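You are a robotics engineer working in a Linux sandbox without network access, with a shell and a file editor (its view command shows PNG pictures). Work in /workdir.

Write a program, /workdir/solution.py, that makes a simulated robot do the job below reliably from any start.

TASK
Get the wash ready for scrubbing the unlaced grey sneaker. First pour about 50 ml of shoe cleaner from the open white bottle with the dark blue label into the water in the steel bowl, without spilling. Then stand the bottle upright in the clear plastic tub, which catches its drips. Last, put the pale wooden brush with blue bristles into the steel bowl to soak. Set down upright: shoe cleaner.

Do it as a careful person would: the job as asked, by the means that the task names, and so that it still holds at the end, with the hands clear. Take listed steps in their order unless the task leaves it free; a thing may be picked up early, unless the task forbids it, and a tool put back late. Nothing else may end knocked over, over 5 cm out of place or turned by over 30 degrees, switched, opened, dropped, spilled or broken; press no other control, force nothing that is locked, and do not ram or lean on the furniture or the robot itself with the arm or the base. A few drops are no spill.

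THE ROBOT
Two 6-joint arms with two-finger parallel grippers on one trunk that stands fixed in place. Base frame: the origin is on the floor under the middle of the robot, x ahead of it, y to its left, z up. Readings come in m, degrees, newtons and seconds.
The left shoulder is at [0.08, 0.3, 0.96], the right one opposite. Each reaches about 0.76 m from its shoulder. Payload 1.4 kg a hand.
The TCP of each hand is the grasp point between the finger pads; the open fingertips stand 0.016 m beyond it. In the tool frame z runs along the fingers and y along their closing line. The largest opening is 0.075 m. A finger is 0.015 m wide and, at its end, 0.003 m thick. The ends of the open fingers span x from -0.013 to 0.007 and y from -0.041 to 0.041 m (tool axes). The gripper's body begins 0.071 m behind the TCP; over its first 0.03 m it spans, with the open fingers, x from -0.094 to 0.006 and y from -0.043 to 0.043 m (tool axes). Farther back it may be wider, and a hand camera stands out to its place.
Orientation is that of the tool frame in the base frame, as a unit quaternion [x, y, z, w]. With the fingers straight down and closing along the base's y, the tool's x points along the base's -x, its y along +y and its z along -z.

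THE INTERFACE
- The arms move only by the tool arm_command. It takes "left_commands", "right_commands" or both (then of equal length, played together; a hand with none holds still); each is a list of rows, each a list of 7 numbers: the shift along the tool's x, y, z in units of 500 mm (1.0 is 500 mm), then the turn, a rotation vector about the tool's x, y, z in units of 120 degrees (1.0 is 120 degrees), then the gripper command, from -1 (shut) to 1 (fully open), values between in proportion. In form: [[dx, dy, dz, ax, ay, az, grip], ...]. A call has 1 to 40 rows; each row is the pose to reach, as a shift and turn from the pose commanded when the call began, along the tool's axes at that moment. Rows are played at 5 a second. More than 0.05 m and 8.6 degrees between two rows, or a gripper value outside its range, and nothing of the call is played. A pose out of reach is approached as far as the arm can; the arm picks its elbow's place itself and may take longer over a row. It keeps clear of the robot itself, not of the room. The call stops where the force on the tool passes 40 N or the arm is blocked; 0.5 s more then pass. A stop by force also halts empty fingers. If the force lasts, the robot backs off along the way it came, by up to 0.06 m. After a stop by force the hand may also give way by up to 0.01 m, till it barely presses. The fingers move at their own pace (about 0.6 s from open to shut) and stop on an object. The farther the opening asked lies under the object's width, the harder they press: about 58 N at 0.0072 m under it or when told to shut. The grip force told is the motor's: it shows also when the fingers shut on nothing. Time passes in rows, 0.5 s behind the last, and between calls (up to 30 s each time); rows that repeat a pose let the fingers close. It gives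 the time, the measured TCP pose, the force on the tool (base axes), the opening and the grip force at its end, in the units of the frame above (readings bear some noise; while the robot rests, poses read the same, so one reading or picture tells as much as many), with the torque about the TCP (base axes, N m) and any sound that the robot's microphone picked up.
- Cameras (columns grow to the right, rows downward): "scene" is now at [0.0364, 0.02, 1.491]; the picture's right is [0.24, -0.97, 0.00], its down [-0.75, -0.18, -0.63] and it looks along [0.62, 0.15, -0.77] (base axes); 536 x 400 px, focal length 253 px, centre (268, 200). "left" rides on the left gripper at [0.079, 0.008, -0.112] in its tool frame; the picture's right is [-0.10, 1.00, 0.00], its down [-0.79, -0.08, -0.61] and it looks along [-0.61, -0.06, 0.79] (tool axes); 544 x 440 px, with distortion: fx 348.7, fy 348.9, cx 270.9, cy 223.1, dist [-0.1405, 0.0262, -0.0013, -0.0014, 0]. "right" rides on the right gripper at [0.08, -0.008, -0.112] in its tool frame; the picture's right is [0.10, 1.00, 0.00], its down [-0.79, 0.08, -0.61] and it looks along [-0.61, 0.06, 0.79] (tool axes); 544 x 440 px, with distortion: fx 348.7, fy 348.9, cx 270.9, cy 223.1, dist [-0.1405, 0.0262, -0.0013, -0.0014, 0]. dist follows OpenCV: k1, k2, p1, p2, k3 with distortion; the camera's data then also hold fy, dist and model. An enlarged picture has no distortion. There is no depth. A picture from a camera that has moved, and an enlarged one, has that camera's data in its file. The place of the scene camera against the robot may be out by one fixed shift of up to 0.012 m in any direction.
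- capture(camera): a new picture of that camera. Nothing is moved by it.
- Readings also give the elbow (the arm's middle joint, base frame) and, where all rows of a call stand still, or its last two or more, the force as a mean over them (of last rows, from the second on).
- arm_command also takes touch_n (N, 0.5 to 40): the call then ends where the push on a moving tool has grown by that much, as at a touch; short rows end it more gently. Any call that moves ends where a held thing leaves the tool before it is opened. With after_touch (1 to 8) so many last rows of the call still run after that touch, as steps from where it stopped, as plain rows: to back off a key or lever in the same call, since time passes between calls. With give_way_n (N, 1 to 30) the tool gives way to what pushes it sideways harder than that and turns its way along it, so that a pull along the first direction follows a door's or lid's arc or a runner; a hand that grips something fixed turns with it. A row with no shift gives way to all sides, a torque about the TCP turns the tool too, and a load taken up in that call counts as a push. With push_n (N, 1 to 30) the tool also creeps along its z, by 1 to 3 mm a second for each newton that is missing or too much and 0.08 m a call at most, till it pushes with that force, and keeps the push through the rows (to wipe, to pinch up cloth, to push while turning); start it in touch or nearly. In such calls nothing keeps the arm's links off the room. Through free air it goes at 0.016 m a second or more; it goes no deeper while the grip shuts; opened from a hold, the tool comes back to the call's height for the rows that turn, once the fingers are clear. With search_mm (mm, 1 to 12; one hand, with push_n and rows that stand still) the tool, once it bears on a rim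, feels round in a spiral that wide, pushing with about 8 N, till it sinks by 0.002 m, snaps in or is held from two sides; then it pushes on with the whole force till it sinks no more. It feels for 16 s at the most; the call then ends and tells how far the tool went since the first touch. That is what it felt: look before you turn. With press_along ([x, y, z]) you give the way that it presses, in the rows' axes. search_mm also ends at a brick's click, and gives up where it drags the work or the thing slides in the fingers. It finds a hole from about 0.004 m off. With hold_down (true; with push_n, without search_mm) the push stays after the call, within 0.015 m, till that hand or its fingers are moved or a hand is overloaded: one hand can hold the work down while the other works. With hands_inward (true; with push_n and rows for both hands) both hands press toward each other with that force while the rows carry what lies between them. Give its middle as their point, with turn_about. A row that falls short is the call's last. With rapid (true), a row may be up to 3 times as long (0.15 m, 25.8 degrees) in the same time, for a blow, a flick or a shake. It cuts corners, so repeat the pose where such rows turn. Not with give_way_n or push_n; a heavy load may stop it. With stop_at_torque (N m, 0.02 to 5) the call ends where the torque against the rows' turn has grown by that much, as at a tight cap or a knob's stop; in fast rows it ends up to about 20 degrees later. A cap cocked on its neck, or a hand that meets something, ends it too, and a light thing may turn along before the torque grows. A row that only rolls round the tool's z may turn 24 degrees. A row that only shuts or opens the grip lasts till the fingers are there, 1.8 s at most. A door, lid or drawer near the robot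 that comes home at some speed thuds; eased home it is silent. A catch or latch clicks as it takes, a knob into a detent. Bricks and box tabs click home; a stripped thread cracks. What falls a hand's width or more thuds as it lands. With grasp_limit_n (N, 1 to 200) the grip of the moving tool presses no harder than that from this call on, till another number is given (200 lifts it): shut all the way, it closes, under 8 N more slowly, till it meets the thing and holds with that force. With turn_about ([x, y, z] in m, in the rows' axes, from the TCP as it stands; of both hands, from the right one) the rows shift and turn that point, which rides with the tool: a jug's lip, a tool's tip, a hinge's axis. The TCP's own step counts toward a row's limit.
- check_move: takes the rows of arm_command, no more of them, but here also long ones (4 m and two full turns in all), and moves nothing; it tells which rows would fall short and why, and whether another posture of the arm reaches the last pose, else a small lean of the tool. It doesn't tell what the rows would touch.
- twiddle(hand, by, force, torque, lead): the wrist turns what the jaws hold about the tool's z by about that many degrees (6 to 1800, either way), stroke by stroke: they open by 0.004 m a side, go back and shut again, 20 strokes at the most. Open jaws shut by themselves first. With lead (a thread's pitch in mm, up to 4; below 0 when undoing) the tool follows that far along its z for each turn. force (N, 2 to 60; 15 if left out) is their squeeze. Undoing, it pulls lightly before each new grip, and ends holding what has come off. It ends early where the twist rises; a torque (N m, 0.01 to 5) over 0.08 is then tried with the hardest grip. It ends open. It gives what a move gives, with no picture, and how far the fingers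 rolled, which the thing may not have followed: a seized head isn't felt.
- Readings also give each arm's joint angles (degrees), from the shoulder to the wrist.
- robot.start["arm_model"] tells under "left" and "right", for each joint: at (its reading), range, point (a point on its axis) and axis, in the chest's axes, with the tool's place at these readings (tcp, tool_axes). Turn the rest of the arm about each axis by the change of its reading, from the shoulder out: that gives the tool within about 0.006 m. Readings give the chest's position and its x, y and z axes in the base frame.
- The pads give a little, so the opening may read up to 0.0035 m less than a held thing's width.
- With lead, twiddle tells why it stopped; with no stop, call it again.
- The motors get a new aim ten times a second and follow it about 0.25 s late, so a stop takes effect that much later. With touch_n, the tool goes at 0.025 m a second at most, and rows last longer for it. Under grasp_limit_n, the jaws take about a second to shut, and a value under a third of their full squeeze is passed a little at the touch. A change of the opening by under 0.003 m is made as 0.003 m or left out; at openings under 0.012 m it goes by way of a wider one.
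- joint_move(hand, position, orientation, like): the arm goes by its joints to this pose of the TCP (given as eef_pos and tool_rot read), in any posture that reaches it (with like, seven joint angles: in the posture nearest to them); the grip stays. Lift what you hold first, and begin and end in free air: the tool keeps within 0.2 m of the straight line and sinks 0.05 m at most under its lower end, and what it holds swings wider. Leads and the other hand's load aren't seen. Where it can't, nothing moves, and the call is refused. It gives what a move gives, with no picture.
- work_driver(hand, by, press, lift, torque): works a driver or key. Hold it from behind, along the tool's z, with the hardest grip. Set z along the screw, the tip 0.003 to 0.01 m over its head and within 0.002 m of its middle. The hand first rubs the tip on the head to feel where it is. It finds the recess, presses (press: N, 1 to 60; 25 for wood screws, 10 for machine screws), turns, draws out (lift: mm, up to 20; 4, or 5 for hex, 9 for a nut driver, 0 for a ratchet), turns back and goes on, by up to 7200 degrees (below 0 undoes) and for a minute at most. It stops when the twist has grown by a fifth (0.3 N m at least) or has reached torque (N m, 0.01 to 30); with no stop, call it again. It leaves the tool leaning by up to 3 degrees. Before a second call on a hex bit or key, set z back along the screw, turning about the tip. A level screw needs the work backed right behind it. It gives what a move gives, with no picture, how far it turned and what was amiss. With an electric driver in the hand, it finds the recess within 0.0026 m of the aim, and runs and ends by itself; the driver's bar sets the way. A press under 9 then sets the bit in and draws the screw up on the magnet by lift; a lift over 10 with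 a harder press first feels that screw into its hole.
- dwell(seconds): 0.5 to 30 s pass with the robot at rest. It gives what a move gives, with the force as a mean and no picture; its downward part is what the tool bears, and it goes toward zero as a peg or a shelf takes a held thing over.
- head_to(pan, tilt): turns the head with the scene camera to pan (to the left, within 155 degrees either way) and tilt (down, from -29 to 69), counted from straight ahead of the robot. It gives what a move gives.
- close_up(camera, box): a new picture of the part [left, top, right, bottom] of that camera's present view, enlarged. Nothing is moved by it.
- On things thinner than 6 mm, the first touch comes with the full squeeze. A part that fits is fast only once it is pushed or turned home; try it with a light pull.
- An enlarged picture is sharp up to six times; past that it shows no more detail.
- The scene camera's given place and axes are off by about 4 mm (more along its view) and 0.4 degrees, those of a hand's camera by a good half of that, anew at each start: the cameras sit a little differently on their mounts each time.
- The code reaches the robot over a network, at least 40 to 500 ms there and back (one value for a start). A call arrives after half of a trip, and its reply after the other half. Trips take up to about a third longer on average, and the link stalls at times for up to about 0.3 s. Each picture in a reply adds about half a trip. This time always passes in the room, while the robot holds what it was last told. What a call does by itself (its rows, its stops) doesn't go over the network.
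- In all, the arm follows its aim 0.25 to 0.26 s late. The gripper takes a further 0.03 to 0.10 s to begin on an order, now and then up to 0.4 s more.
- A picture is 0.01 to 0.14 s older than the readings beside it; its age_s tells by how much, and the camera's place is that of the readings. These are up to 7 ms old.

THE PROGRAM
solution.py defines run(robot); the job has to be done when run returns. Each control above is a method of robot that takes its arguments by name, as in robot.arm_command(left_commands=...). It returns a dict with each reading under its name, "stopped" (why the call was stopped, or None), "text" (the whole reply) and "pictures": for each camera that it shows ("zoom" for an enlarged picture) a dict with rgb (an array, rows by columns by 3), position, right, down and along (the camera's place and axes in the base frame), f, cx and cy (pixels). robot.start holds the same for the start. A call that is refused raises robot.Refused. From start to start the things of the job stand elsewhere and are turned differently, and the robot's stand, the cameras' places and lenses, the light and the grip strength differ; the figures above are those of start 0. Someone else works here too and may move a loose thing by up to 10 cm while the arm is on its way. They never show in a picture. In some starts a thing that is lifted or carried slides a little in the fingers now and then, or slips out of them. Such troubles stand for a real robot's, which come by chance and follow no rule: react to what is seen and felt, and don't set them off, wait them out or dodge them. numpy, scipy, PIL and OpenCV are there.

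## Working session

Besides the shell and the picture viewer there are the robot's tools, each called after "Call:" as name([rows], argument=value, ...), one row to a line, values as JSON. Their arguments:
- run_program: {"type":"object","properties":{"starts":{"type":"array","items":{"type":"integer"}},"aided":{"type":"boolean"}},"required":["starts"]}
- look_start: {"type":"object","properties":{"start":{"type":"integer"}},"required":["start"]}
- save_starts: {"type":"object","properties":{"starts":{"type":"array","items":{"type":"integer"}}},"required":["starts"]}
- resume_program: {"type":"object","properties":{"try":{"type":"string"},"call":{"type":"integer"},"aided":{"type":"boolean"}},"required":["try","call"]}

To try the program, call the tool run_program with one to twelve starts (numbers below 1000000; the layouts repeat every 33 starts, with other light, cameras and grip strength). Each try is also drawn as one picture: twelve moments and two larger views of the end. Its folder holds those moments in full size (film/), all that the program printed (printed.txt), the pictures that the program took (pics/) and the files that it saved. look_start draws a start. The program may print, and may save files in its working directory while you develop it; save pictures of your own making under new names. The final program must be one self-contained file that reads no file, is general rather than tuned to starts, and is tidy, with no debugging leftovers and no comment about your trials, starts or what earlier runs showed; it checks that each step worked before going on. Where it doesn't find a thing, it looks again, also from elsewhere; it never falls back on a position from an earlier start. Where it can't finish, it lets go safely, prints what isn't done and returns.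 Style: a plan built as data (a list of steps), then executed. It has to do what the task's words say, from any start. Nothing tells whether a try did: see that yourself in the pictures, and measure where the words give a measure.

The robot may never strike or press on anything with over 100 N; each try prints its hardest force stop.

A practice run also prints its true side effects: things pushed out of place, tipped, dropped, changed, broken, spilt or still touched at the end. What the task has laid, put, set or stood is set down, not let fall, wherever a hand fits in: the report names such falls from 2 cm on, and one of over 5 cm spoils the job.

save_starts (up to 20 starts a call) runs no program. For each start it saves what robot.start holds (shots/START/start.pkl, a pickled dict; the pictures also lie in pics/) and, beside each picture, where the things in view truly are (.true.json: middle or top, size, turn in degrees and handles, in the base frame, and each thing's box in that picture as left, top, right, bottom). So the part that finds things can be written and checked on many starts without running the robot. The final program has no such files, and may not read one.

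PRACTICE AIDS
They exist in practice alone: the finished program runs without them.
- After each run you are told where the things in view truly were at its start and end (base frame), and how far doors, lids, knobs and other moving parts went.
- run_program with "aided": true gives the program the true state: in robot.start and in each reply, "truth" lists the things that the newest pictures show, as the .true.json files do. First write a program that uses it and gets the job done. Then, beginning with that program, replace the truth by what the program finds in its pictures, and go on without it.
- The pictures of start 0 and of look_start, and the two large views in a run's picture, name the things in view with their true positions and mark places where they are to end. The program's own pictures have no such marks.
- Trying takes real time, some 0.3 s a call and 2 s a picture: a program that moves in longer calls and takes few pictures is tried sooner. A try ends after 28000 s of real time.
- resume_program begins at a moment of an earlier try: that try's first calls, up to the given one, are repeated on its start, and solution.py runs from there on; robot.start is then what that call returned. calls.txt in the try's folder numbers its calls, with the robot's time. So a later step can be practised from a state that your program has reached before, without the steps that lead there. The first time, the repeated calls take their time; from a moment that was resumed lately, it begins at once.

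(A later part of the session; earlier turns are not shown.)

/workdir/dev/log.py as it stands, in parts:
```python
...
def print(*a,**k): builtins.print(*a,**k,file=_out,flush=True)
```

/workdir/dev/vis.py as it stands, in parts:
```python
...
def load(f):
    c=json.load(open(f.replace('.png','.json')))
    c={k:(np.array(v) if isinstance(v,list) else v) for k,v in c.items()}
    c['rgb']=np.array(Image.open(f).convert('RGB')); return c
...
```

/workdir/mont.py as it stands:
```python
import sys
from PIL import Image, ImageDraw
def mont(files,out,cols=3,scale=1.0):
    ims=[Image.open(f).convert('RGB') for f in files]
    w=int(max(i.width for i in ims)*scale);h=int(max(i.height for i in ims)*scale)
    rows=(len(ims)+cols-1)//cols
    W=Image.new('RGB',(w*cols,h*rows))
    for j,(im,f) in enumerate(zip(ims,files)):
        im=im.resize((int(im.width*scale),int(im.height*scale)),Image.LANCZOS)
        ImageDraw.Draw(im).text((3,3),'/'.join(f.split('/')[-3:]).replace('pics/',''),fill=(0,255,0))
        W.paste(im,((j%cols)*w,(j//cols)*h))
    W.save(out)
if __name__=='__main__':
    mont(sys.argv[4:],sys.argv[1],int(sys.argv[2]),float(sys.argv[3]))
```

```bash
cd /workdir; grep -h -E "STOP|no reach" runs/010*/notes.txt | sort | uniq -c; python3 mont.py pics/a.png 6 0.52 $(for s in 0 5; do ls runs/009_start$s/pics/*_{right,left}.png | grep -v /000_ | sort | sed -n '1,4p;6p;8p'; done; for s in 9 18; do ls runs/010_start$s/pics/*_{right,left}.png | grep -v /000_ | sort| sed -n '1,4p;6p;8p'; done)
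```

```text
(no output)
```

View /workdir/pics/a.png

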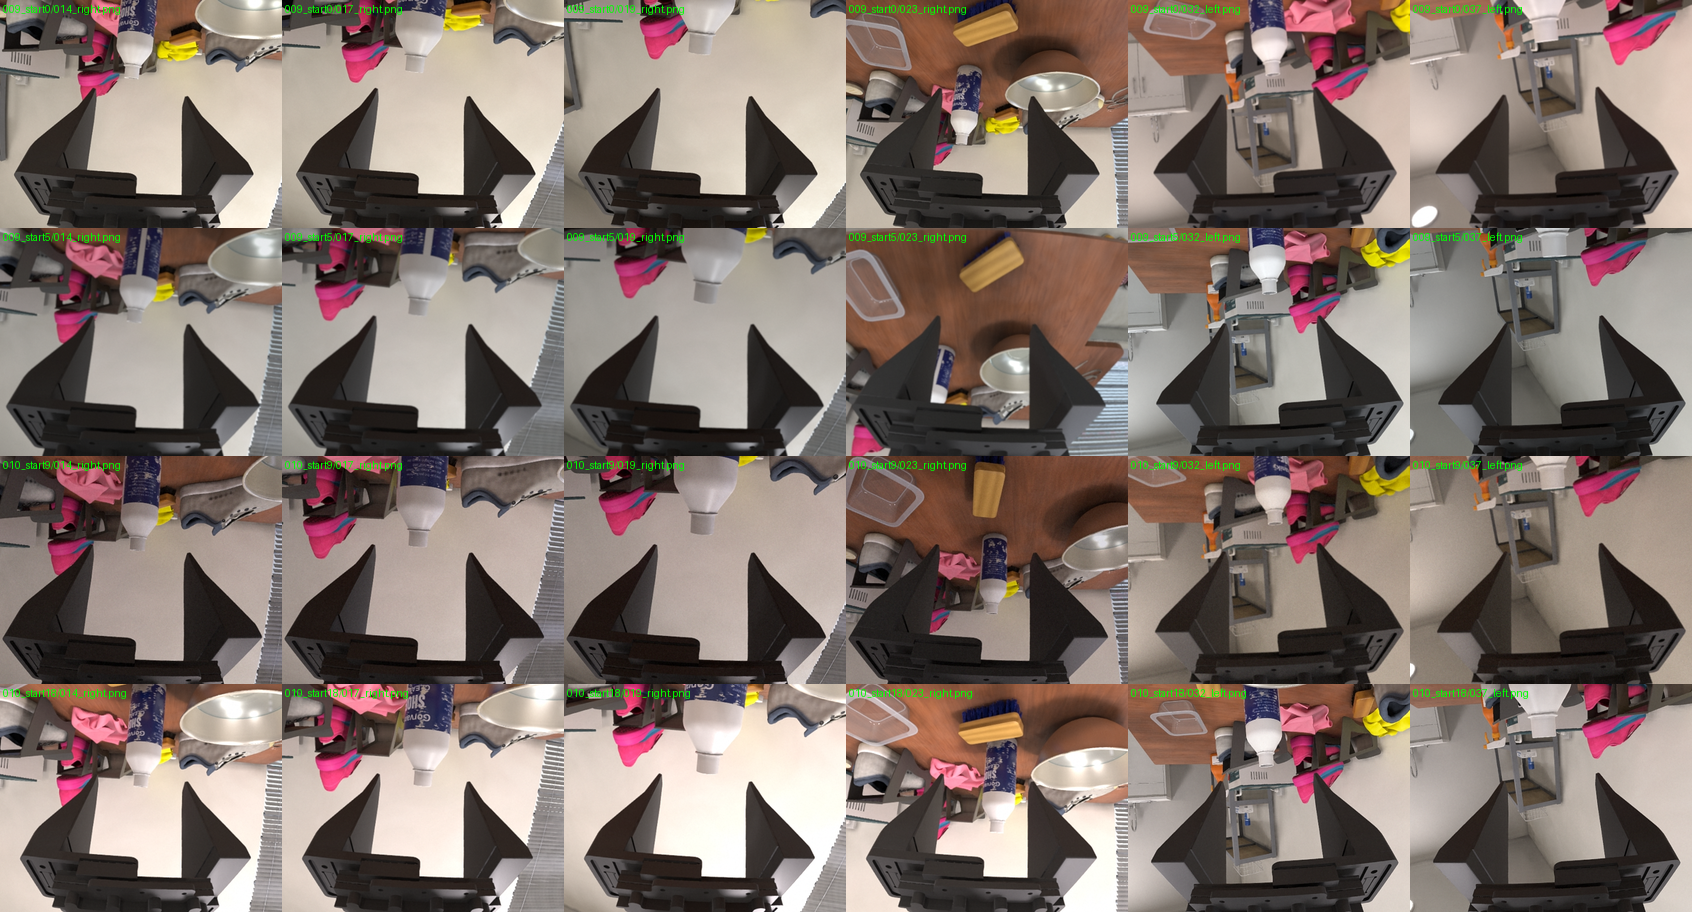

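```bash
cd /workdir; ls; ls src dev runs; cat src/a_geom.py src/c_arm.py
```

```text
dev
kin.py
mont.py
pics
runs
shots
solution.py
src
start0
dev:
base.py
e1.py
e2.py
e3.py
e4.py
e5.py
e6.py
log.py
vis.py
w1.py

runs:
003_start0
004_start20
005_start20
006_start20
007_start20
008_start20
009_start0
009_start2
009_start5
010_start1
010_start12
010_start13
010_start16
010_start18
010_start22
010_start26
010_start27
010_start3
010_start31
010_start7
010_start9

src:
a_geom.py
c_arm.py
import time

import cv2
import numpy as np
from scipy.spatial.transform import Rotation

UP = np.array([0.0, 0.0, 1.0])


class Trouble(Exception):
    """A step could not be carried out."""


# ---------------------------------------------------------------- geometry

def turn(vector):
    """Rotation matrix of a rotation vector (radians)."""
    return cv2.Rodrigues(np.asarray(vector, float))[0]


def turn_between(start, end):
    """Rotation vector, in base axes, that takes one orientation to another."""
    return Rotation.from_matrix(end @ start.T).as_rotvec()


def unit(vector):
    return vector / np.maximum(np.linalg.norm(vector, axis=-1, keepdims=True), 1e-12)


def heading(degrees):
    """Level unit vector(s) at an azimuth."""
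    angle = np.radians(degrees)
    return np.stack([np.cos(angle), np.sin(angle), 0.0 * angle], -1)


def azimuth(vector):
    return np.degrees(np.arctan2(vector[1], vector[0]))


def at_height(point, z):
    return np.array([point[0], point[1], z])


def apart(one, other):
    """Level distance between two points."""
    return float(np.hypot(one[0] - other[0], one[1] - other[1]))


def tool_axes(towards, pitch, lean=0.0):
    """Fingers pointing to an azimuth and pitched down, then leant about that azimuth."""
    across = heading(towards + 90.0)
    along = heading(towards) * np.cos(np.radians(pitch)) - UP * np.sin(np.radians(pitch))
    return turn(np.radians(lean) * heading(towards)) @ np.c_[np.cross(across, along), across, along]


def eased(count):
    """Fractions of a way, starting and ending gently."""
    return (1.0 - np.cos(np.pi * np.arange(1, count + 1) / count)) / 2.0


# ---------------------------------------------------------------- the arms

JOINTS = [0, 1, 3, 4, 5, 6]
ROLL_AXIS = np.array([-0.044, 0.0, 0.0])
MOTOR_GIVE = 1.0 / np.array([80.0, 80.0, 80.0, 10.0, 10.0, 10.0])    # rad per N m
LINK_GIVE = np.array([0.0, 0.0, 0.0, 0.0, 0.0, 0.0])                 # rad per N m
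FRICTION = np.radians([0.2, 0.8, 0.55, 0.7, 0.15, 0.15])             # half dead band
STRAIGHTEST_ELBOW = np.radians(24.0)


class Link:
    """The robot's controls, with the newest readings kept."""

    def __init__(self, robot):
        self.robot = robot
        self.readings = robot.start

    def call(self, control, **arguments):
        reply = getattr(self.robot, control)(**arguments)
        if "time" in reply:
            self.readings = reply
        return reply


class Arm:
    """One soft arm.

    Three sets of joint angles are told apart: those commanded, those the motors read
    (behind the command by friction and load), and those of the links (off the readings by
    flex and by offsets that the cameras measure). Poses given and returned are the links'.
    """

    def __init__(self, link, side):
        self.link, self.side = link, side
        start = link.robot.start
        model, chest = start["arm_model"][side], np.array(start["chest position"])
        self.home = np.radians(model["at"])[JOINTS]
        self.limits = np.radians(model["range"])[JOINTS] + np.radians([3.0, -3.0])
        self.limits[2, 0] = STRAIGHTEST_ELBOW
        self.pivots = np.array(model["point"])[JOINTS] + chest
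        self.axes = unit(np.array(model["axis"])[JOINTS])
        self.home_tcp = np.array(model["tcp"]) + chest
        self.home_rot = Rotation.from_matrix(np.array(model["tool_axes"]).T).as_matrix()
        self.base = self.pivots[0]
        self.command = self.home.copy()
        self.grip = 1.0
        self.offsets = np.zeros(6)
        self.burden = None
        self.lag = np.r_[0.0, FRICTION, np.zeros(6)]
        self.lag_doubt = np.diag(np.r_[0.0, 0.25 * FRICTION, 0.5 * FRICTION] ** 2)

    # readings

    def read(self, name):
        return self.link.readings[f"{self.side}_{name}"]

    @property
    def motors(self):
        return np.radians(self.read("joint angles"))[JOINTS]

    @property
    def joints(self):
        return self.motors + self.offsets + self.flex(self.motors)

    @property
    def pose(self):
        return self.chain(self.joints)[:2]

    # kinematics

    def chain(self, joints):
        """TCP, tool axes, joint points and joint axes at these angles."""
        rot, shift = np.eye(3), np.zeros(3)
        pivots, axes = np.empty((6, 3)), np.empty((6, 3))
        for i in range(6):
            pivots[i], axes[i] = rot @ self.pivots[i] + shift, rot @ self.axes[i]
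            rot = rot @ turn(self.axes[i] * (joints[i] - self.home[i]))
            shift = pivots[i] - rot @ self.pivots[i]
        return rot @ self.home_tcp + shift, rot @ self.home_rot, pivots, axes

    def solve(self, tcp, rot, joints):
        """Link angles for a pose, near the given ones; None if out of reach."""
        for _ in range(30):
            now, now_rot, pivots, axes = self.chain(joints)
            miss = np.r_[tcp - now, 0.3 * cv2.Rodrigues(rot @ now_rot.T)[0].ravel()]
            if np.abs(miss).max() < 1e-4:
                return joints
            jacobian = np.vstack([np.cross(axes, now - pivots).T, 0.3 * axes.T])
            step = jacobian.T @ np.linalg.solve(jacobian @ jacobian.T + 1e-6 * np.eye(6), miss)
            joints = np.clip(joints + step * min(1.0, 0.5 / np.abs(step).max()), *self.limits.T)
        return None

    def bearing(self, point):
        """Azimuth of a point from this arm's base."""
        return azimuth(point - self.base)

    def torques(self, joints):
        """Gravity's torque on each joint: of the arm itself, and of one newton of burden."""
        tcp, rot, pivots, axes = self.chain(joints)

        def lever(point):
            return (np.cross(point - pivots, -UP) * axes).sum(1)

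        weights = [(14.0, (pivots[1] + pivots[2]) / 2, 2), (10.0, (pivots[2] + pivots[3]) / 2, 3),
                   (5.0, pivots[4], 4), (4.0, pivots[5], 5),
                   (7.0, tcp + rot @ (ROLL_AXIS + [0.0, 0.0, -0.09]), 6)]
        own = sum(weight * lever(point) * (np.arange(6) < borne) for weight, point, borne in weights)
        return own, np.zeros(6) if self.burden is None else lever(tcp + rot @ self.burden)

    def flex(self, joints):
        own, burden = self.torques(joints)
        return LINK_GIVE * (own + self.lag[0] * burden)

    # the motors' lag: state = burden in N, friction of each joint, bias of each joint

    def carry(self, centre, weight=0.0):
        """Take up (centre of mass in tool axes) or give up (None) a burden."""
        self.burden, self.lag[0] = centre, weight
        self.lag_doubt[0, :] = self.lag_doubt[:, 0] = 0.0
        self.lag_doubt[0, 0] = (0.3 * weight) ** 2

    def lag_terms(self, motors, ways):
        return np.c_[MOTOR_GIVE * self.torques(motors)[1], -np.diag(ways), np.eye(6)]

    def learn_lag(self, terms, seen):
        """Kalman update of the lag state from the joints that have just moved."""
        moved = np.diag(terms[:, 1:7]) != 0
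        terms, seen = terms[moved], seen[moved]
        self.lag_doubt[7:, 7:] += np.diag((0.15 * FRICTION) ** 2)
        noise = np.diag((0.12 * FRICTION[moved] + 0.001) ** 2)
        gain = self.lag_doubt @ terms.T @ np.linalg.inv(terms @ self.lag_doubt @ terms.T + noise)
        self.lag += gain @ (seen - terms @ self.lag)
        self.lag_doubt -= gain @ terms @ self.lag_doubt

    # moving

    def send(self, commands, **options):
        """Play commanded joint angles as rows; returns why they stopped, or None."""
        steps, last = [], self.command
        for command in commands:
            (a, rot_a), (b, rot_b) = self.chain(last)[:2], self.chain(command)[:2]
            parts = 1 + int(max(np.linalg.norm(b - a) / 0.046, np.linalg.norm(turn_between(rot_a, rot_b)) / 0.14))
            steps += [last + (command - last) * (k + 1) / parts for k in range(parts)]
            last = command
        for chunk in np.array_split(np.array(steps), (len(steps) + 39) // 40):
            origin, frame = self.chain(self.command)[:2]
            rows = []
            for command in chunk:
                tcp, rot = self.chain(command)[:2]
                rows.append([*map(float, frame.T @ (tcp - origin) / 0.5),
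                             *map(float, frame.T @ turn_between(frame, rot) / np.radians(120.0)), self.grip])
            stopped = self.link.call("arm_command", **{f"{self.side}_commands": rows}, **options)["stopped"]
            self.command = chunk[-1]
            if stopped:
                sag = MOTOR_GIVE * self.torques(self.motors)[1] * self.lag[0]
                self.command = self.motors - np.sign(sag) * np.maximum(np.abs(sag) - FRICTION, 0.0)
                self.lag[7:] = 0.0
                self.lag_doubt[7:, 7:] += np.diag(FRICTION ** 2)
                return stopped
        return None

    def follow(self, path, free=True):
        """Go through link angles, leading each motor by its expected lag.

        The last row drops the lead for friction, so that the joints rest without strain.
        Only a move through free air teaches anything about the lag.
        """
        commands, ways, turning = [], np.zeros(6), self.motors
        for joints in path:
            motors = joints - self.offsets - self.flex(joints)
            going = np.abs(motors - turning) > 0.001
            ways = np.where(going, np.sign(motors - turning), ways)
            turning = np.where(going, motors, turning)
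            terms = self.lag_terms(motors, ways)
            commands.append(motors - terms @ self.lag)
        rest = motors - self.lag_terms(motors, np.zeros(6)) @ self.lag
        stopped = self.send(commands + [commands[-1]] * 2 + [rest])
        if free and not stopped:
            self.learn_lag(terms, self.motors - commands[-1])
        return stopped

    def line(self, tcp, rot, joints=None, speed=0.12):
        """Link angles along a straight line to a pose; None if a part is out of reach."""
        joints = self.joints if joints is None else joints
        begin, begin_rot = self.chain(joints)[:2]
        spin = turn_between(begin_rot, rot)
        seconds = max(np.linalg.norm(tcp - begin) / speed, np.linalg.norm(spin) / (4.0 * speed))
        path = []
        for part in eased(int(seconds * 5 * 1.3) + 2):
            joints = self.solve(begin + (tcp - begin) * part, turn(spin * part) @ begin_rot, joints)
            if joints is None:
                return None
            path.append(joints)
        return path

    def set_grip(self, grip, **options):
        self.grip = float(grip)
        return self.send([self.command] * 5, **options)
```

```bash
cd /workdir; cat dev/log.py dev/e6.py dev/vis.py kin.py mont.py
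```

```text
import pickle
np.set_printoptions(precision=4,suppress=True,linewidth=200)
LOG=[]
_call=Link.call
def _logged(self,control,**k):
    r=_call(self,control,**k)
    if 'truth' in r: self.truth={t['name']:t for t in r['truth']}
    LOG.append((len(LOG)+1,control,{a:b for a,b in k.items() if 'commands' not in a},{a:b for a,b in r.items() if a!='text'},{a:b for a,b in self.readings.items() if a not in('pictures','text','truth')}))
    if r['stopped']: print('STOP',len(LOG),r['stopped'])
    return r
Link.call=_logged
def save_log(robot): pickle.dump((robot.start,LOG),open('log.pkl','wb'))
import builtins
_out=open('notes.txt','w')
def print(*a,**k): builtins.print(*a,**k,file=_out,flush=True)
def run(robot):
    link=Link(robot); R=Arm(link,'right'); L=Arm(link,'left')
    def zoom(p,size):
        c=scene; d=np.array(p)-c['position']; z=d@c['along']; u=c['cx']+c['f']*(d@c['right'])/z; v=c['cy']+c['f']*(d@c['down'])/z
        hh=c['f']*size/z/2; w=hh*1.34
        return link.call('close_up',camera='scene',box=[float(u-w),float(v-hh),float(u+w),float(v+hh)])
    def go(a,p,r,tag=''):
        path=a.line(np.array(p,float),r)
        if path is None: print('no reach',tag); return False
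        a.follow(path); print(len(LOG),a.side,tag,'err mm',((a.pose[0]-p)*1e3).round(1),'q err',np.degrees(a.joints-path[-1]).round(2),'f',np.degrees(a.lag[1:7]).round(2),'b',np.degrees(a.lag[7:]).round(2)); return True
    try:
        link.call('head_to',pan=3,tilt=50)
        go(L,[0.30,0.42,0.97],tool_axes(25,88)); go(R,[0.32,-0.40,0.97],tool_axes(-20,88))
        scene=link.call('capture',camera='scene')['pictures']['scene']
        T={k:np.array(link.truth[n]['centre']) for k,n in dict(bottle='shoe cleaner bottle',bowl='steel bowl',tub='plastic tub',brush='wooden block brush').items()}
        zoom([0.57,-0.02,0.8],0.66)
        for k in T: zoom(T[k],0.22 if k!='brush' else 0.17)
        B=T['bottle']
        for a,z in((R,0.96),(L,1.0)):
            az=a.bearing(B); r=apart(B,a.base)
            if r>0.80: continue
            go(a,a.base*[1,1,0]+0.45*heading(az)+[0,0,1.02],tool_axes(az,55))
            for back,pitch,dz,daz in((0.17,35,0,0),(0.11,24,-0.02,6),(0.07,15,-0.01,-3)):
                if go(a,at_height(B,z+dz)-back*heading(az+daz),tool_axes(az+daz,pitch),f'look {back}'): link.call('capture',camera=a.side)
            go(a,a.base*[1,1,0]+0.45*heading(az)+[0,0,1.04],tool_axes(az,55))
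            if a is R:
                C=T['brush']; az=a.bearing(C); r=apart(C,a.base); pitch=np.interp(r,[0.42,0.62],[85,48])
                for h,daz in((0.16,0),(0.11,25)):
                    rot=turn(np.radians(daz)*UP)@tool_axes(az,pitch)
                    if go(a,C+[0,0,0.03]-h*rot[:,2],rot,'brush'): link.call('capture',camera=a.side)
                go(R,[0.32,-0.40,0.99],tool_axes(-20,85))
    finally: save_log(robot)
import numpy as np, json, cv2
from PIL import Image
def load(f):
    c=json.load(open(f.replace('.png','.json')))
    c={k:(np.array(v) if isinstance(v,list) else v) for k,v in c.items()}
    c['rgb']=np.array(Image.open(f).convert('RGB')); return c
def project(c,P):
    d=np.asarray(P)-c['position']; z=d@c['along']; x=d@c['right']/z; y=d@c['down']/z
    if 'dist' in c:
        k1,k2,p1,p2,k3=c['dist']; r=x*x+y*y; g=1+r*(k1+r*(k2+r*k3))
        x,y=x*g+2*p1*x*y+p2*(r+2*x*x),y*g+p1*(r+2*y*y)+2*p2*x*y
    return np.stack([c['cx']+c['f']*x,c['cy']+c.get('fy',c['f'])*y],-1)
def ring(ctr,r,n=90):
    a=np.linspace(0,2*np.pi,n,endpoint=False); return np.array(ctr)+r*np.c_[np.cos(a),np.sin(a),0*a]
def draw(im,uv,col,S=1):
    for u,v in np.reshape(uv,(-1,2)):
        if abs(u)<5000 and abs(v)<5000: cv2.circle(im,(int(round((u+.5)*S-.5)),int(round((v+.5)*S-.5))),1 if S>1 else 0,col,-1)
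def up(c,S): return cv2.resize(c['rgb'],None,fx=S,fy=S,interpolation=cv2.INTER_CUBIC)
def sample(img,uv):
    uv=np.asarray(uv,np.float32); sh=uv.shape[:-1]; m=uv.reshape(-1,uv.shape[-2],2) if uv.ndim>2 else uv[None]
    o=cv2.remap(img,m[...,0],m[...,1],cv2.INTER_LINEAR,borderMode=cv2.BORDER_REPLICATE); return o.reshape(sh+img.shape[2:])
def topview(c,ctr,z,half,res):
    g=np.arange(-half,half,res); X,Y=np.meshgrid(ctr[0]-g,ctr[1]-g,indexing='ij')
    return sample(c['rgb'],project(c,np.dstack([X,Y,0*X+z])))
def logs(c,blur=0.8):
    return np.log(cv2.GaussianBlur(c['rgb'].astype(np.float32),(0,0),blur)+8)
def fit_edges(pic,channel,model,x,sigma,reaches,floor,valid=None):
    x=np.array(x,float); x0=x.copy(); sigma=np.array(sigma,float); H,W=channel.shape[:2]
    for reach in reaches:
        P,T=model(x); uv=project(pic,P); t=project(pic,P+1e-4*T)-uv
        n=np.c_[t[:,1],-t[:,0]]; n/=np.linalg.norm(n,axis=1)[:,None]+1e-12
        s=np.arange(-reach-1,reach+1.01,0.5)
        pts=uv[:,None]+s[None,:,None]*n[:,None]
        v=sample(channel,pts); g=v[:,4:]-v[:,:-4]; s=s[2:-2]
        if valid is not None: g=g*(sample(valid,pts)[:,2:-2]>0.99)
        k=np.argmax(g[:,1:-1]*(1-0.3*(s[1:-1]/reach)**2),1)+1; i=np.arange(len(k))
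        a,b,c=g[i,k-1],g[i,k],g[i,k+1]
        off=s[k]+0.25*np.clip((a-c)/np.minimum(a-2*b+c,-1e-9),-1,1)
        inside=(uv>2).all(1)&(uv[:,0]<W-3)&(uv[:,1]<H-3)
        ok=inside&(b>floor)&(b>=a)&(b>=c)
        Jm=np.stack([((project(pic,model(x+e)[0])-uv)*n).sum(1)/1e-2 for e in np.diag(sigma)*1e-2],1)
        d=np.zeros(len(x))
        for scale in np.geomspace(reach,max(0.7,reach/6),6):
            r=off-Jm@d; w=ok/(1+(r/scale)**2)**2
            d=np.linalg.solve(Jm.T@(w[:,None]*Jm)/4+np.eye(len(x)),Jm.T@(w*off)/4-(x-x0)/sigma)
        x+=d*sigma
    r=off-Jm@d
    return x,(ok&(abs(r)<1.2)).mean(),uv+off[:,None]*n,ok&(abs(r)<1.2),r
def circle(ctr,r,a):
    u=np.c_[np.cos(a),np.sin(a),0*a]; return np.array(ctr)+r*u,np.c_[u[:,1],-u[:,0],0*a]
import numpy as np, pickle, json
from scipy.spatial.transform import Rotation as Rot
def rot(ax,a):
    x,y,z=ax; c,s=np.cos(a),np.sin(a); C=1-c
    return np.array([[c+x*x*C,x*y*C-z*s,x*z*C+y*s],[y*x*C+z*s,c+y*y*C,y*z*C-x*s],[z*x*C-y*s,z*y*C+x*s,c+z*z*C]])
J=[0,1,3,4,5,6]
class Kin:
    def __init__(s,start,hand):
        m=start['arm_model'][hand]; c=np.array(start['chest position'])
        s.q0=np.radians(np.array(m['at'])[J]); s.lim=np.radians(np.array(m['range'])[J])
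        s.pt=np.array(m['point'])[J]+c; s.ax=np.array(m['axis'])[J]; s.ax/=np.linalg.norm(s.ax,axis=1)[:,None]
        s.p0=np.array(m['tcp'])+c; s.R0=Rot.from_matrix(np.array(m['tool_axes']).T).as_matrix()
    def fk(s,q):
        R=np.eye(3);t=np.zeros(3);P=[];A=[]
        for i in range(6):
            P.append(R@s.pt[i]+t);A.append(R@s.ax[i])
            Ri=rot(s.ax[i],q[i]-s.q0[i]); t=t+R@(s.pt[i]-Ri@s.pt[i]); R=R@Ri
        return R@s.p0+t,R@s.R0,np.array(P),np.array(A)
    def ik(s,p,R,q=None,n=60):
        q=s.q0.copy() if q is None else q.copy()
        for _ in range(n):
            pp,RR,P,A=s.fk(q)
            e=np.r_[p-pp,0.3*Rot.from_matrix(R@RR.T).as_rotvec()]
            if np.abs(e).max()<1e-4: return q,0
            Jm=np.vstack([np.cross(A,pp-P).T,0.3*A.T])
            dq=Jm.T@np.linalg.solve(Jm@Jm.T+1e-5*np.eye(6),e)
            dq*=min(1,0.4/np.abs(dq).max())
            q=np.clip(q+dq,s.lim[:,0],s.lim[:,1])
        return q,np.linalg.norm(e)
def tool(az,pitch):
    az,pitch=np.radians([az,pitch])
    z=np.array([np.cos(az)*np.cos(pitch),np.sin(az)*np.cos(pitch),-np.sin(pitch)]); y=np.array([-np.sin(az),np.cos(az),0])
    return np.c_[np.cross(y,z),y,z]
def layout(i):
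    t=json.load(open(f'/workdir/shots/{i}/pics/000_scene.true.json'))
    d={x['name']:x for x in t['things']}
    return {k:d[n] for k,n in dict(bottle='shoe cleaner bottle',bowl='steel bowl',tub='plastic tub',brush='wooden block brush',shoe='unlaced sneaker').items()}
def start(i): return pickle.load(open(f'/workdir/shots/{i}/start.pkl','rb'))
import sys
from PIL import Image, ImageDraw
def mont(files,out,cols=3,scale=1.0):
    ims=[Image.open(f).convert('RGB') for f in files]
    w=int(max(i.width for i in ims)*scale);h=int(max(i.height for i in ims)*scale)
    rows=(len(ims)+cols-1)//cols
    W=Image.new('RGB',(w*cols,h*rows))
    for j,(im,f) in enumerate(zip(ims,files)):
        im=im.resize((int(im.width*scale),int(im.height*scale)),Image.LANCZOS)
        ImageDraw.Draw(im).text((3,3),'/'.join(f.split('/')[-3:]).replace('pics/',''),fill=(0,255,0))
        W.paste(im,((j%cols)*w,(j//cols)*h))
    W.save(out)
if __name__=='__main__':
    mont(sys.argv[4:],sys.argv[1],int(sys.argv[2]),float(sys.argv[3]))
```

```bash
cd /workdir; ls runs/010_start1 runs/010_start1/pics; cat runs/010_start1/notes.txt; python3 - <<'E'
import pickle
s,L=pickle.load(open('runs/010_start1/log.pkl','rb'))
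for n,c,a,r,rd in L:
    print(n,c,a,list(r.get('pictures',{})), 'truth' in r)
print([ (t['name'],{k:v for k,v in t.items() if k!='name'}) for t in L[3][3]['truth']])
print({k:v for k,v in L[3][3]['pictures']['scene'].items() if k!='rgb'})
E
python3 mont.py pics/a.png 3 0.9 runs/010_start1/pics/*zoom.png runs/010_start1/pics/*scene.png
```

```text
runs/010_start1:
calls.txt
film
film.png
log.pkl
notes.txt
pics
printed.txt
solution.py

runs/010_start1/pics:
000_left.json
000_left.png
000_right.json
000_right.png
000_scene.json
000_scene.png
005_scene.json
005_scene.png
006_zoom.json
006_zoom.png
007_zoom.json
007_zoom.png
008_zoom.json
008_zoom.png
009_zoom.json
009_zoom.png
010_zoom.json
010_zoom.png
014_left.json
014_left.png
017_left.json
017_left.png
019_left.json
019_left.png
2 left  err mm [-0.2 -0.8  0.7] q err [ 0.09 -0.03 -0.13  0.24 -0.05  0.08] f [0.21 0.8  0.53 0.66 0.14 0.16] b [ 0.05 -0.02 -0.09  0.18 -0.02  0.04]
3 right  err mm [0.2 1.2 0.1] q err [ 0.22 -0.13  0.12 -0.08  0.03  0.22] f [0.23 0.78 0.57 0.71 0.15 0.17] b [ 0.12 -0.1   0.08 -0.05  0.01  0.1 ]
10 left  err mm [ 2.3  0.1 -2. ] q err [-0.02  0.36  0.03 -0.5   0.21  0.1 ] f [0.21 0.67 0.53 0.48 0.11 0.17] b [ 0.04  0.17 -0.07 -0.08  0.05  0.07]
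11 left look 0.17 err mm [-0.7  0.5 -0.3] q err [-0.02 -0.13  0.22 -0.    0.01 -0.2 ] f [0.21 0.68 0.54 0.48 0.11 0.16] b [ 0.04  0.11  0.03 -0.08  0.06  0.02]
13 left look 0.11 err mm [-0.4  1.5  2.7] q err [-0.15 -0.33 -0.03  0.29 -0.15 -0.22] f [0.23 0.71 0.54 0.5  0.13 0.2 ] b [-0.01 -0.05  0.02  0.06  0.01 -0.06]
15 left look 0.07 err mm [ 0.6 -1.   3.1] q err [ 0.1  -0.09 -0.07 -0.39  0.18  0.2 ] f [0.24 0.71 0.54 0.49 0.15 0.21] b [ 0.02 -0.1  -0.01 -0.13  0.06 -0.01]
17 left  err mm [-0.7  0.8 -0.1] q err [-0.11 -0.01 -0.04  0.24 -0.09  0.  ] f [0.26 0.71 0.54 0.44 0.16 0.21] b [-0.01 -0.1  -0.03 -0.01  0.04 -0.01]
1 head_to {'pan': 3, 'tilt': 50} [] True
2 arm_command {} [] True
3 arm_command {} [] True
4 capture {'camera': 'scene'} ['scene'] True
5 close_up {'camera': 'scene', 'box': [160.92665099778353, 120.41216155926485, 404.1392575007801, 301.9141067107548]} ['zoom'] True
6 close_up {'camera': 'scene', 'box': [216.19102275563003, 133.21083611793532, 287.7697140277594, 186.6277699031065]} ['zoom'] True
7 close_up {'camera': 'scene', 'box': [186.616413892644, 179.34473413069531, 266.3103003741612, 238.8177837437679]} ['zoom'] True
8 close_up {'camera': 'scene', 'box': [286.2947513030495, 161.05253479867113, 357.84789814579386, 214.45040557683856]} ['zoom'] True
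9 close_up {'camera': 'scene', 'box': [234.24781390063646, 203.93288850333533, 297.81300804608946, 251.36960055218088]} ['zoom'] True
10 arm_command {} [] True
11 arm_command {} [] True
12 capture {'camera': 'left'} ['left'] True
13 arm_command {} [] True
14 capture {'camera': 'left'} ['left'] True
15 arm_command {} [] True
16 capture {'camera': 'left'} ['left'] True
17 arm_command {} [] True
[('shoe cleaner bottle', {'centre': [0.795, 0.111, 0.844], 'size': [0.062, 0.062, 0.188], 'yaw': 151.0, 'tilt': 0, 'foot_top_z': [0.75, 0.938]}), ('steel bowl', {'centre': [0.574, 0.187, 0.793], 'size': [0.184, 0.181, 0.087], 'yaw': -125.0, 'tilt': 0, 'foot_top_z': [0.75, 0.837]}), ('plastic tub', {'centre': [0.723, -0.182, 0.77], 'size': [0.141, 0.111, 0.041], 'yaw': -118.0, 'tilt': 0, 'foot_top_z': [0.75, 0.791]}), ('wooden block brush', {'centre': [0.514, 0.037, 0.772], 'size': [0.098, 0.041, 0.044], 'yaw': 138.0, 'tilt': 0, 'foot_top_z': [0.75, 0.794]}), ('shoelace', {'centre': [0.571, 0.479, 0.752], 'corners': [[0.664, 0.549, 0.752], [0.461, 0.463, 0.752], [0.474, 0.375, 0.752], [0.66, 0.467, 0.752]], 'top_z': 0.756})]
{'position': array([0.0394, 0.0046, 1.492 ]), 'right': array([ 0.0533, -0.9986,  0.    ]), 'down': array([-0.7645, -0.0408, -0.6434]), 'along': array([ 0.6424,  0.0343, -0.7656]), 'f': 239.2, 'cx': 268.0, 'cy': 200.0, 'age_s': 0.118}
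```

View /workdir/pics/a.png

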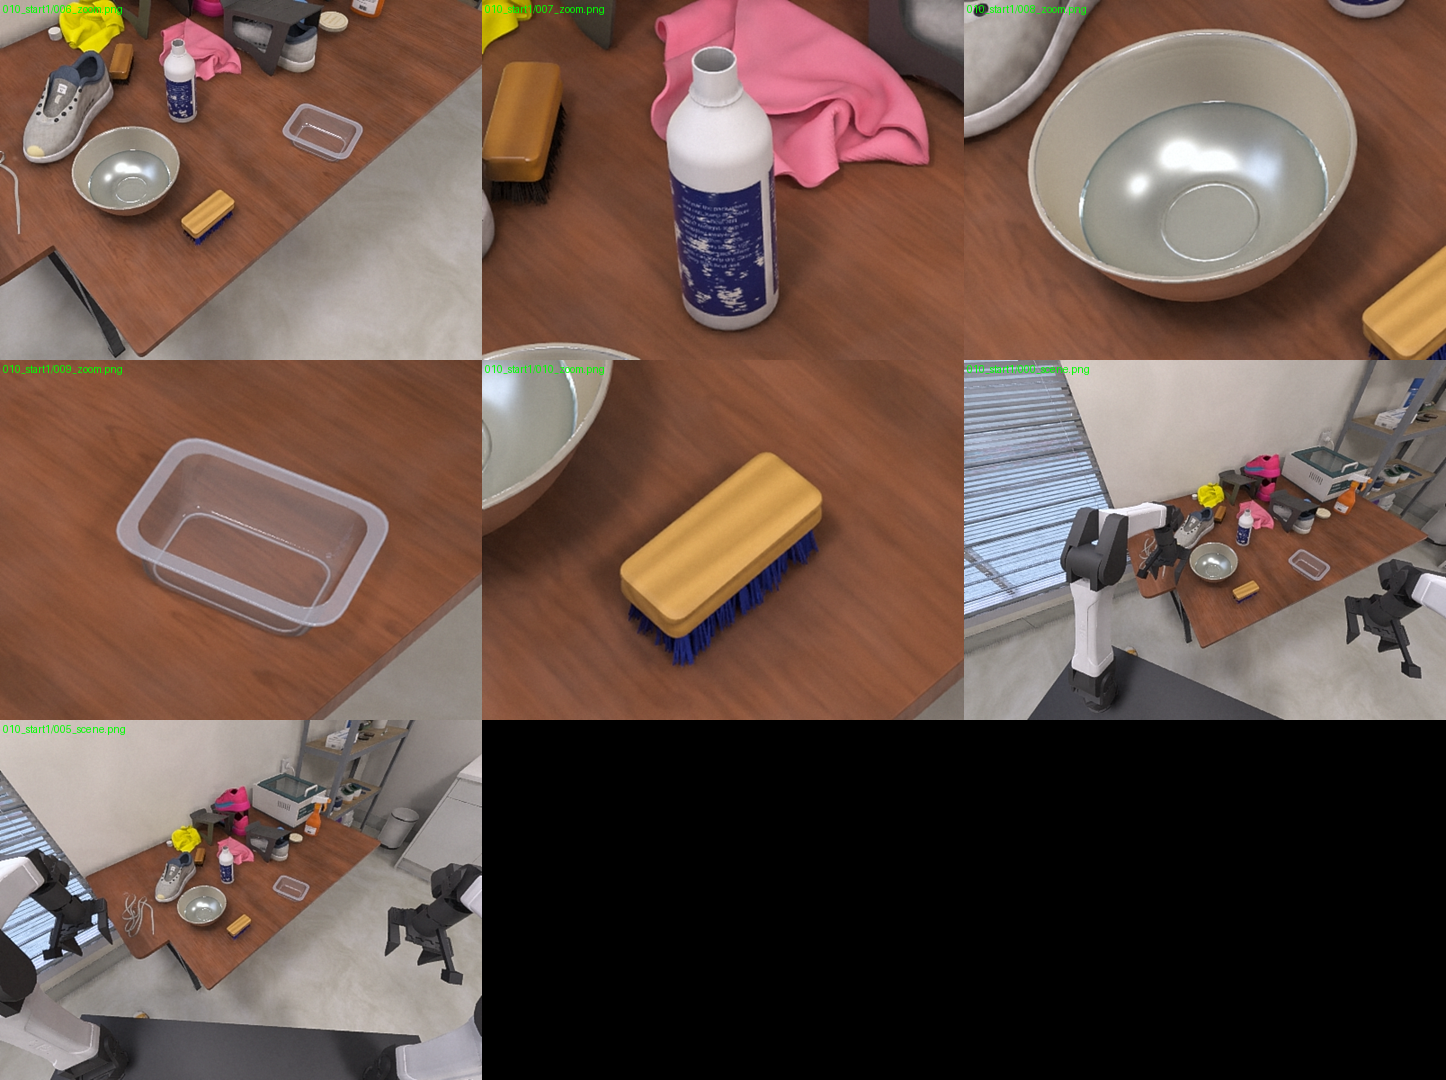

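```bash
cd /workdir; python3 mont.py pics/a.png 4 0.72 $(for d in runs/009* runs/010*; do ls $d/pics/*zoom.png | head -1; done)
```

```text
(no output)
```

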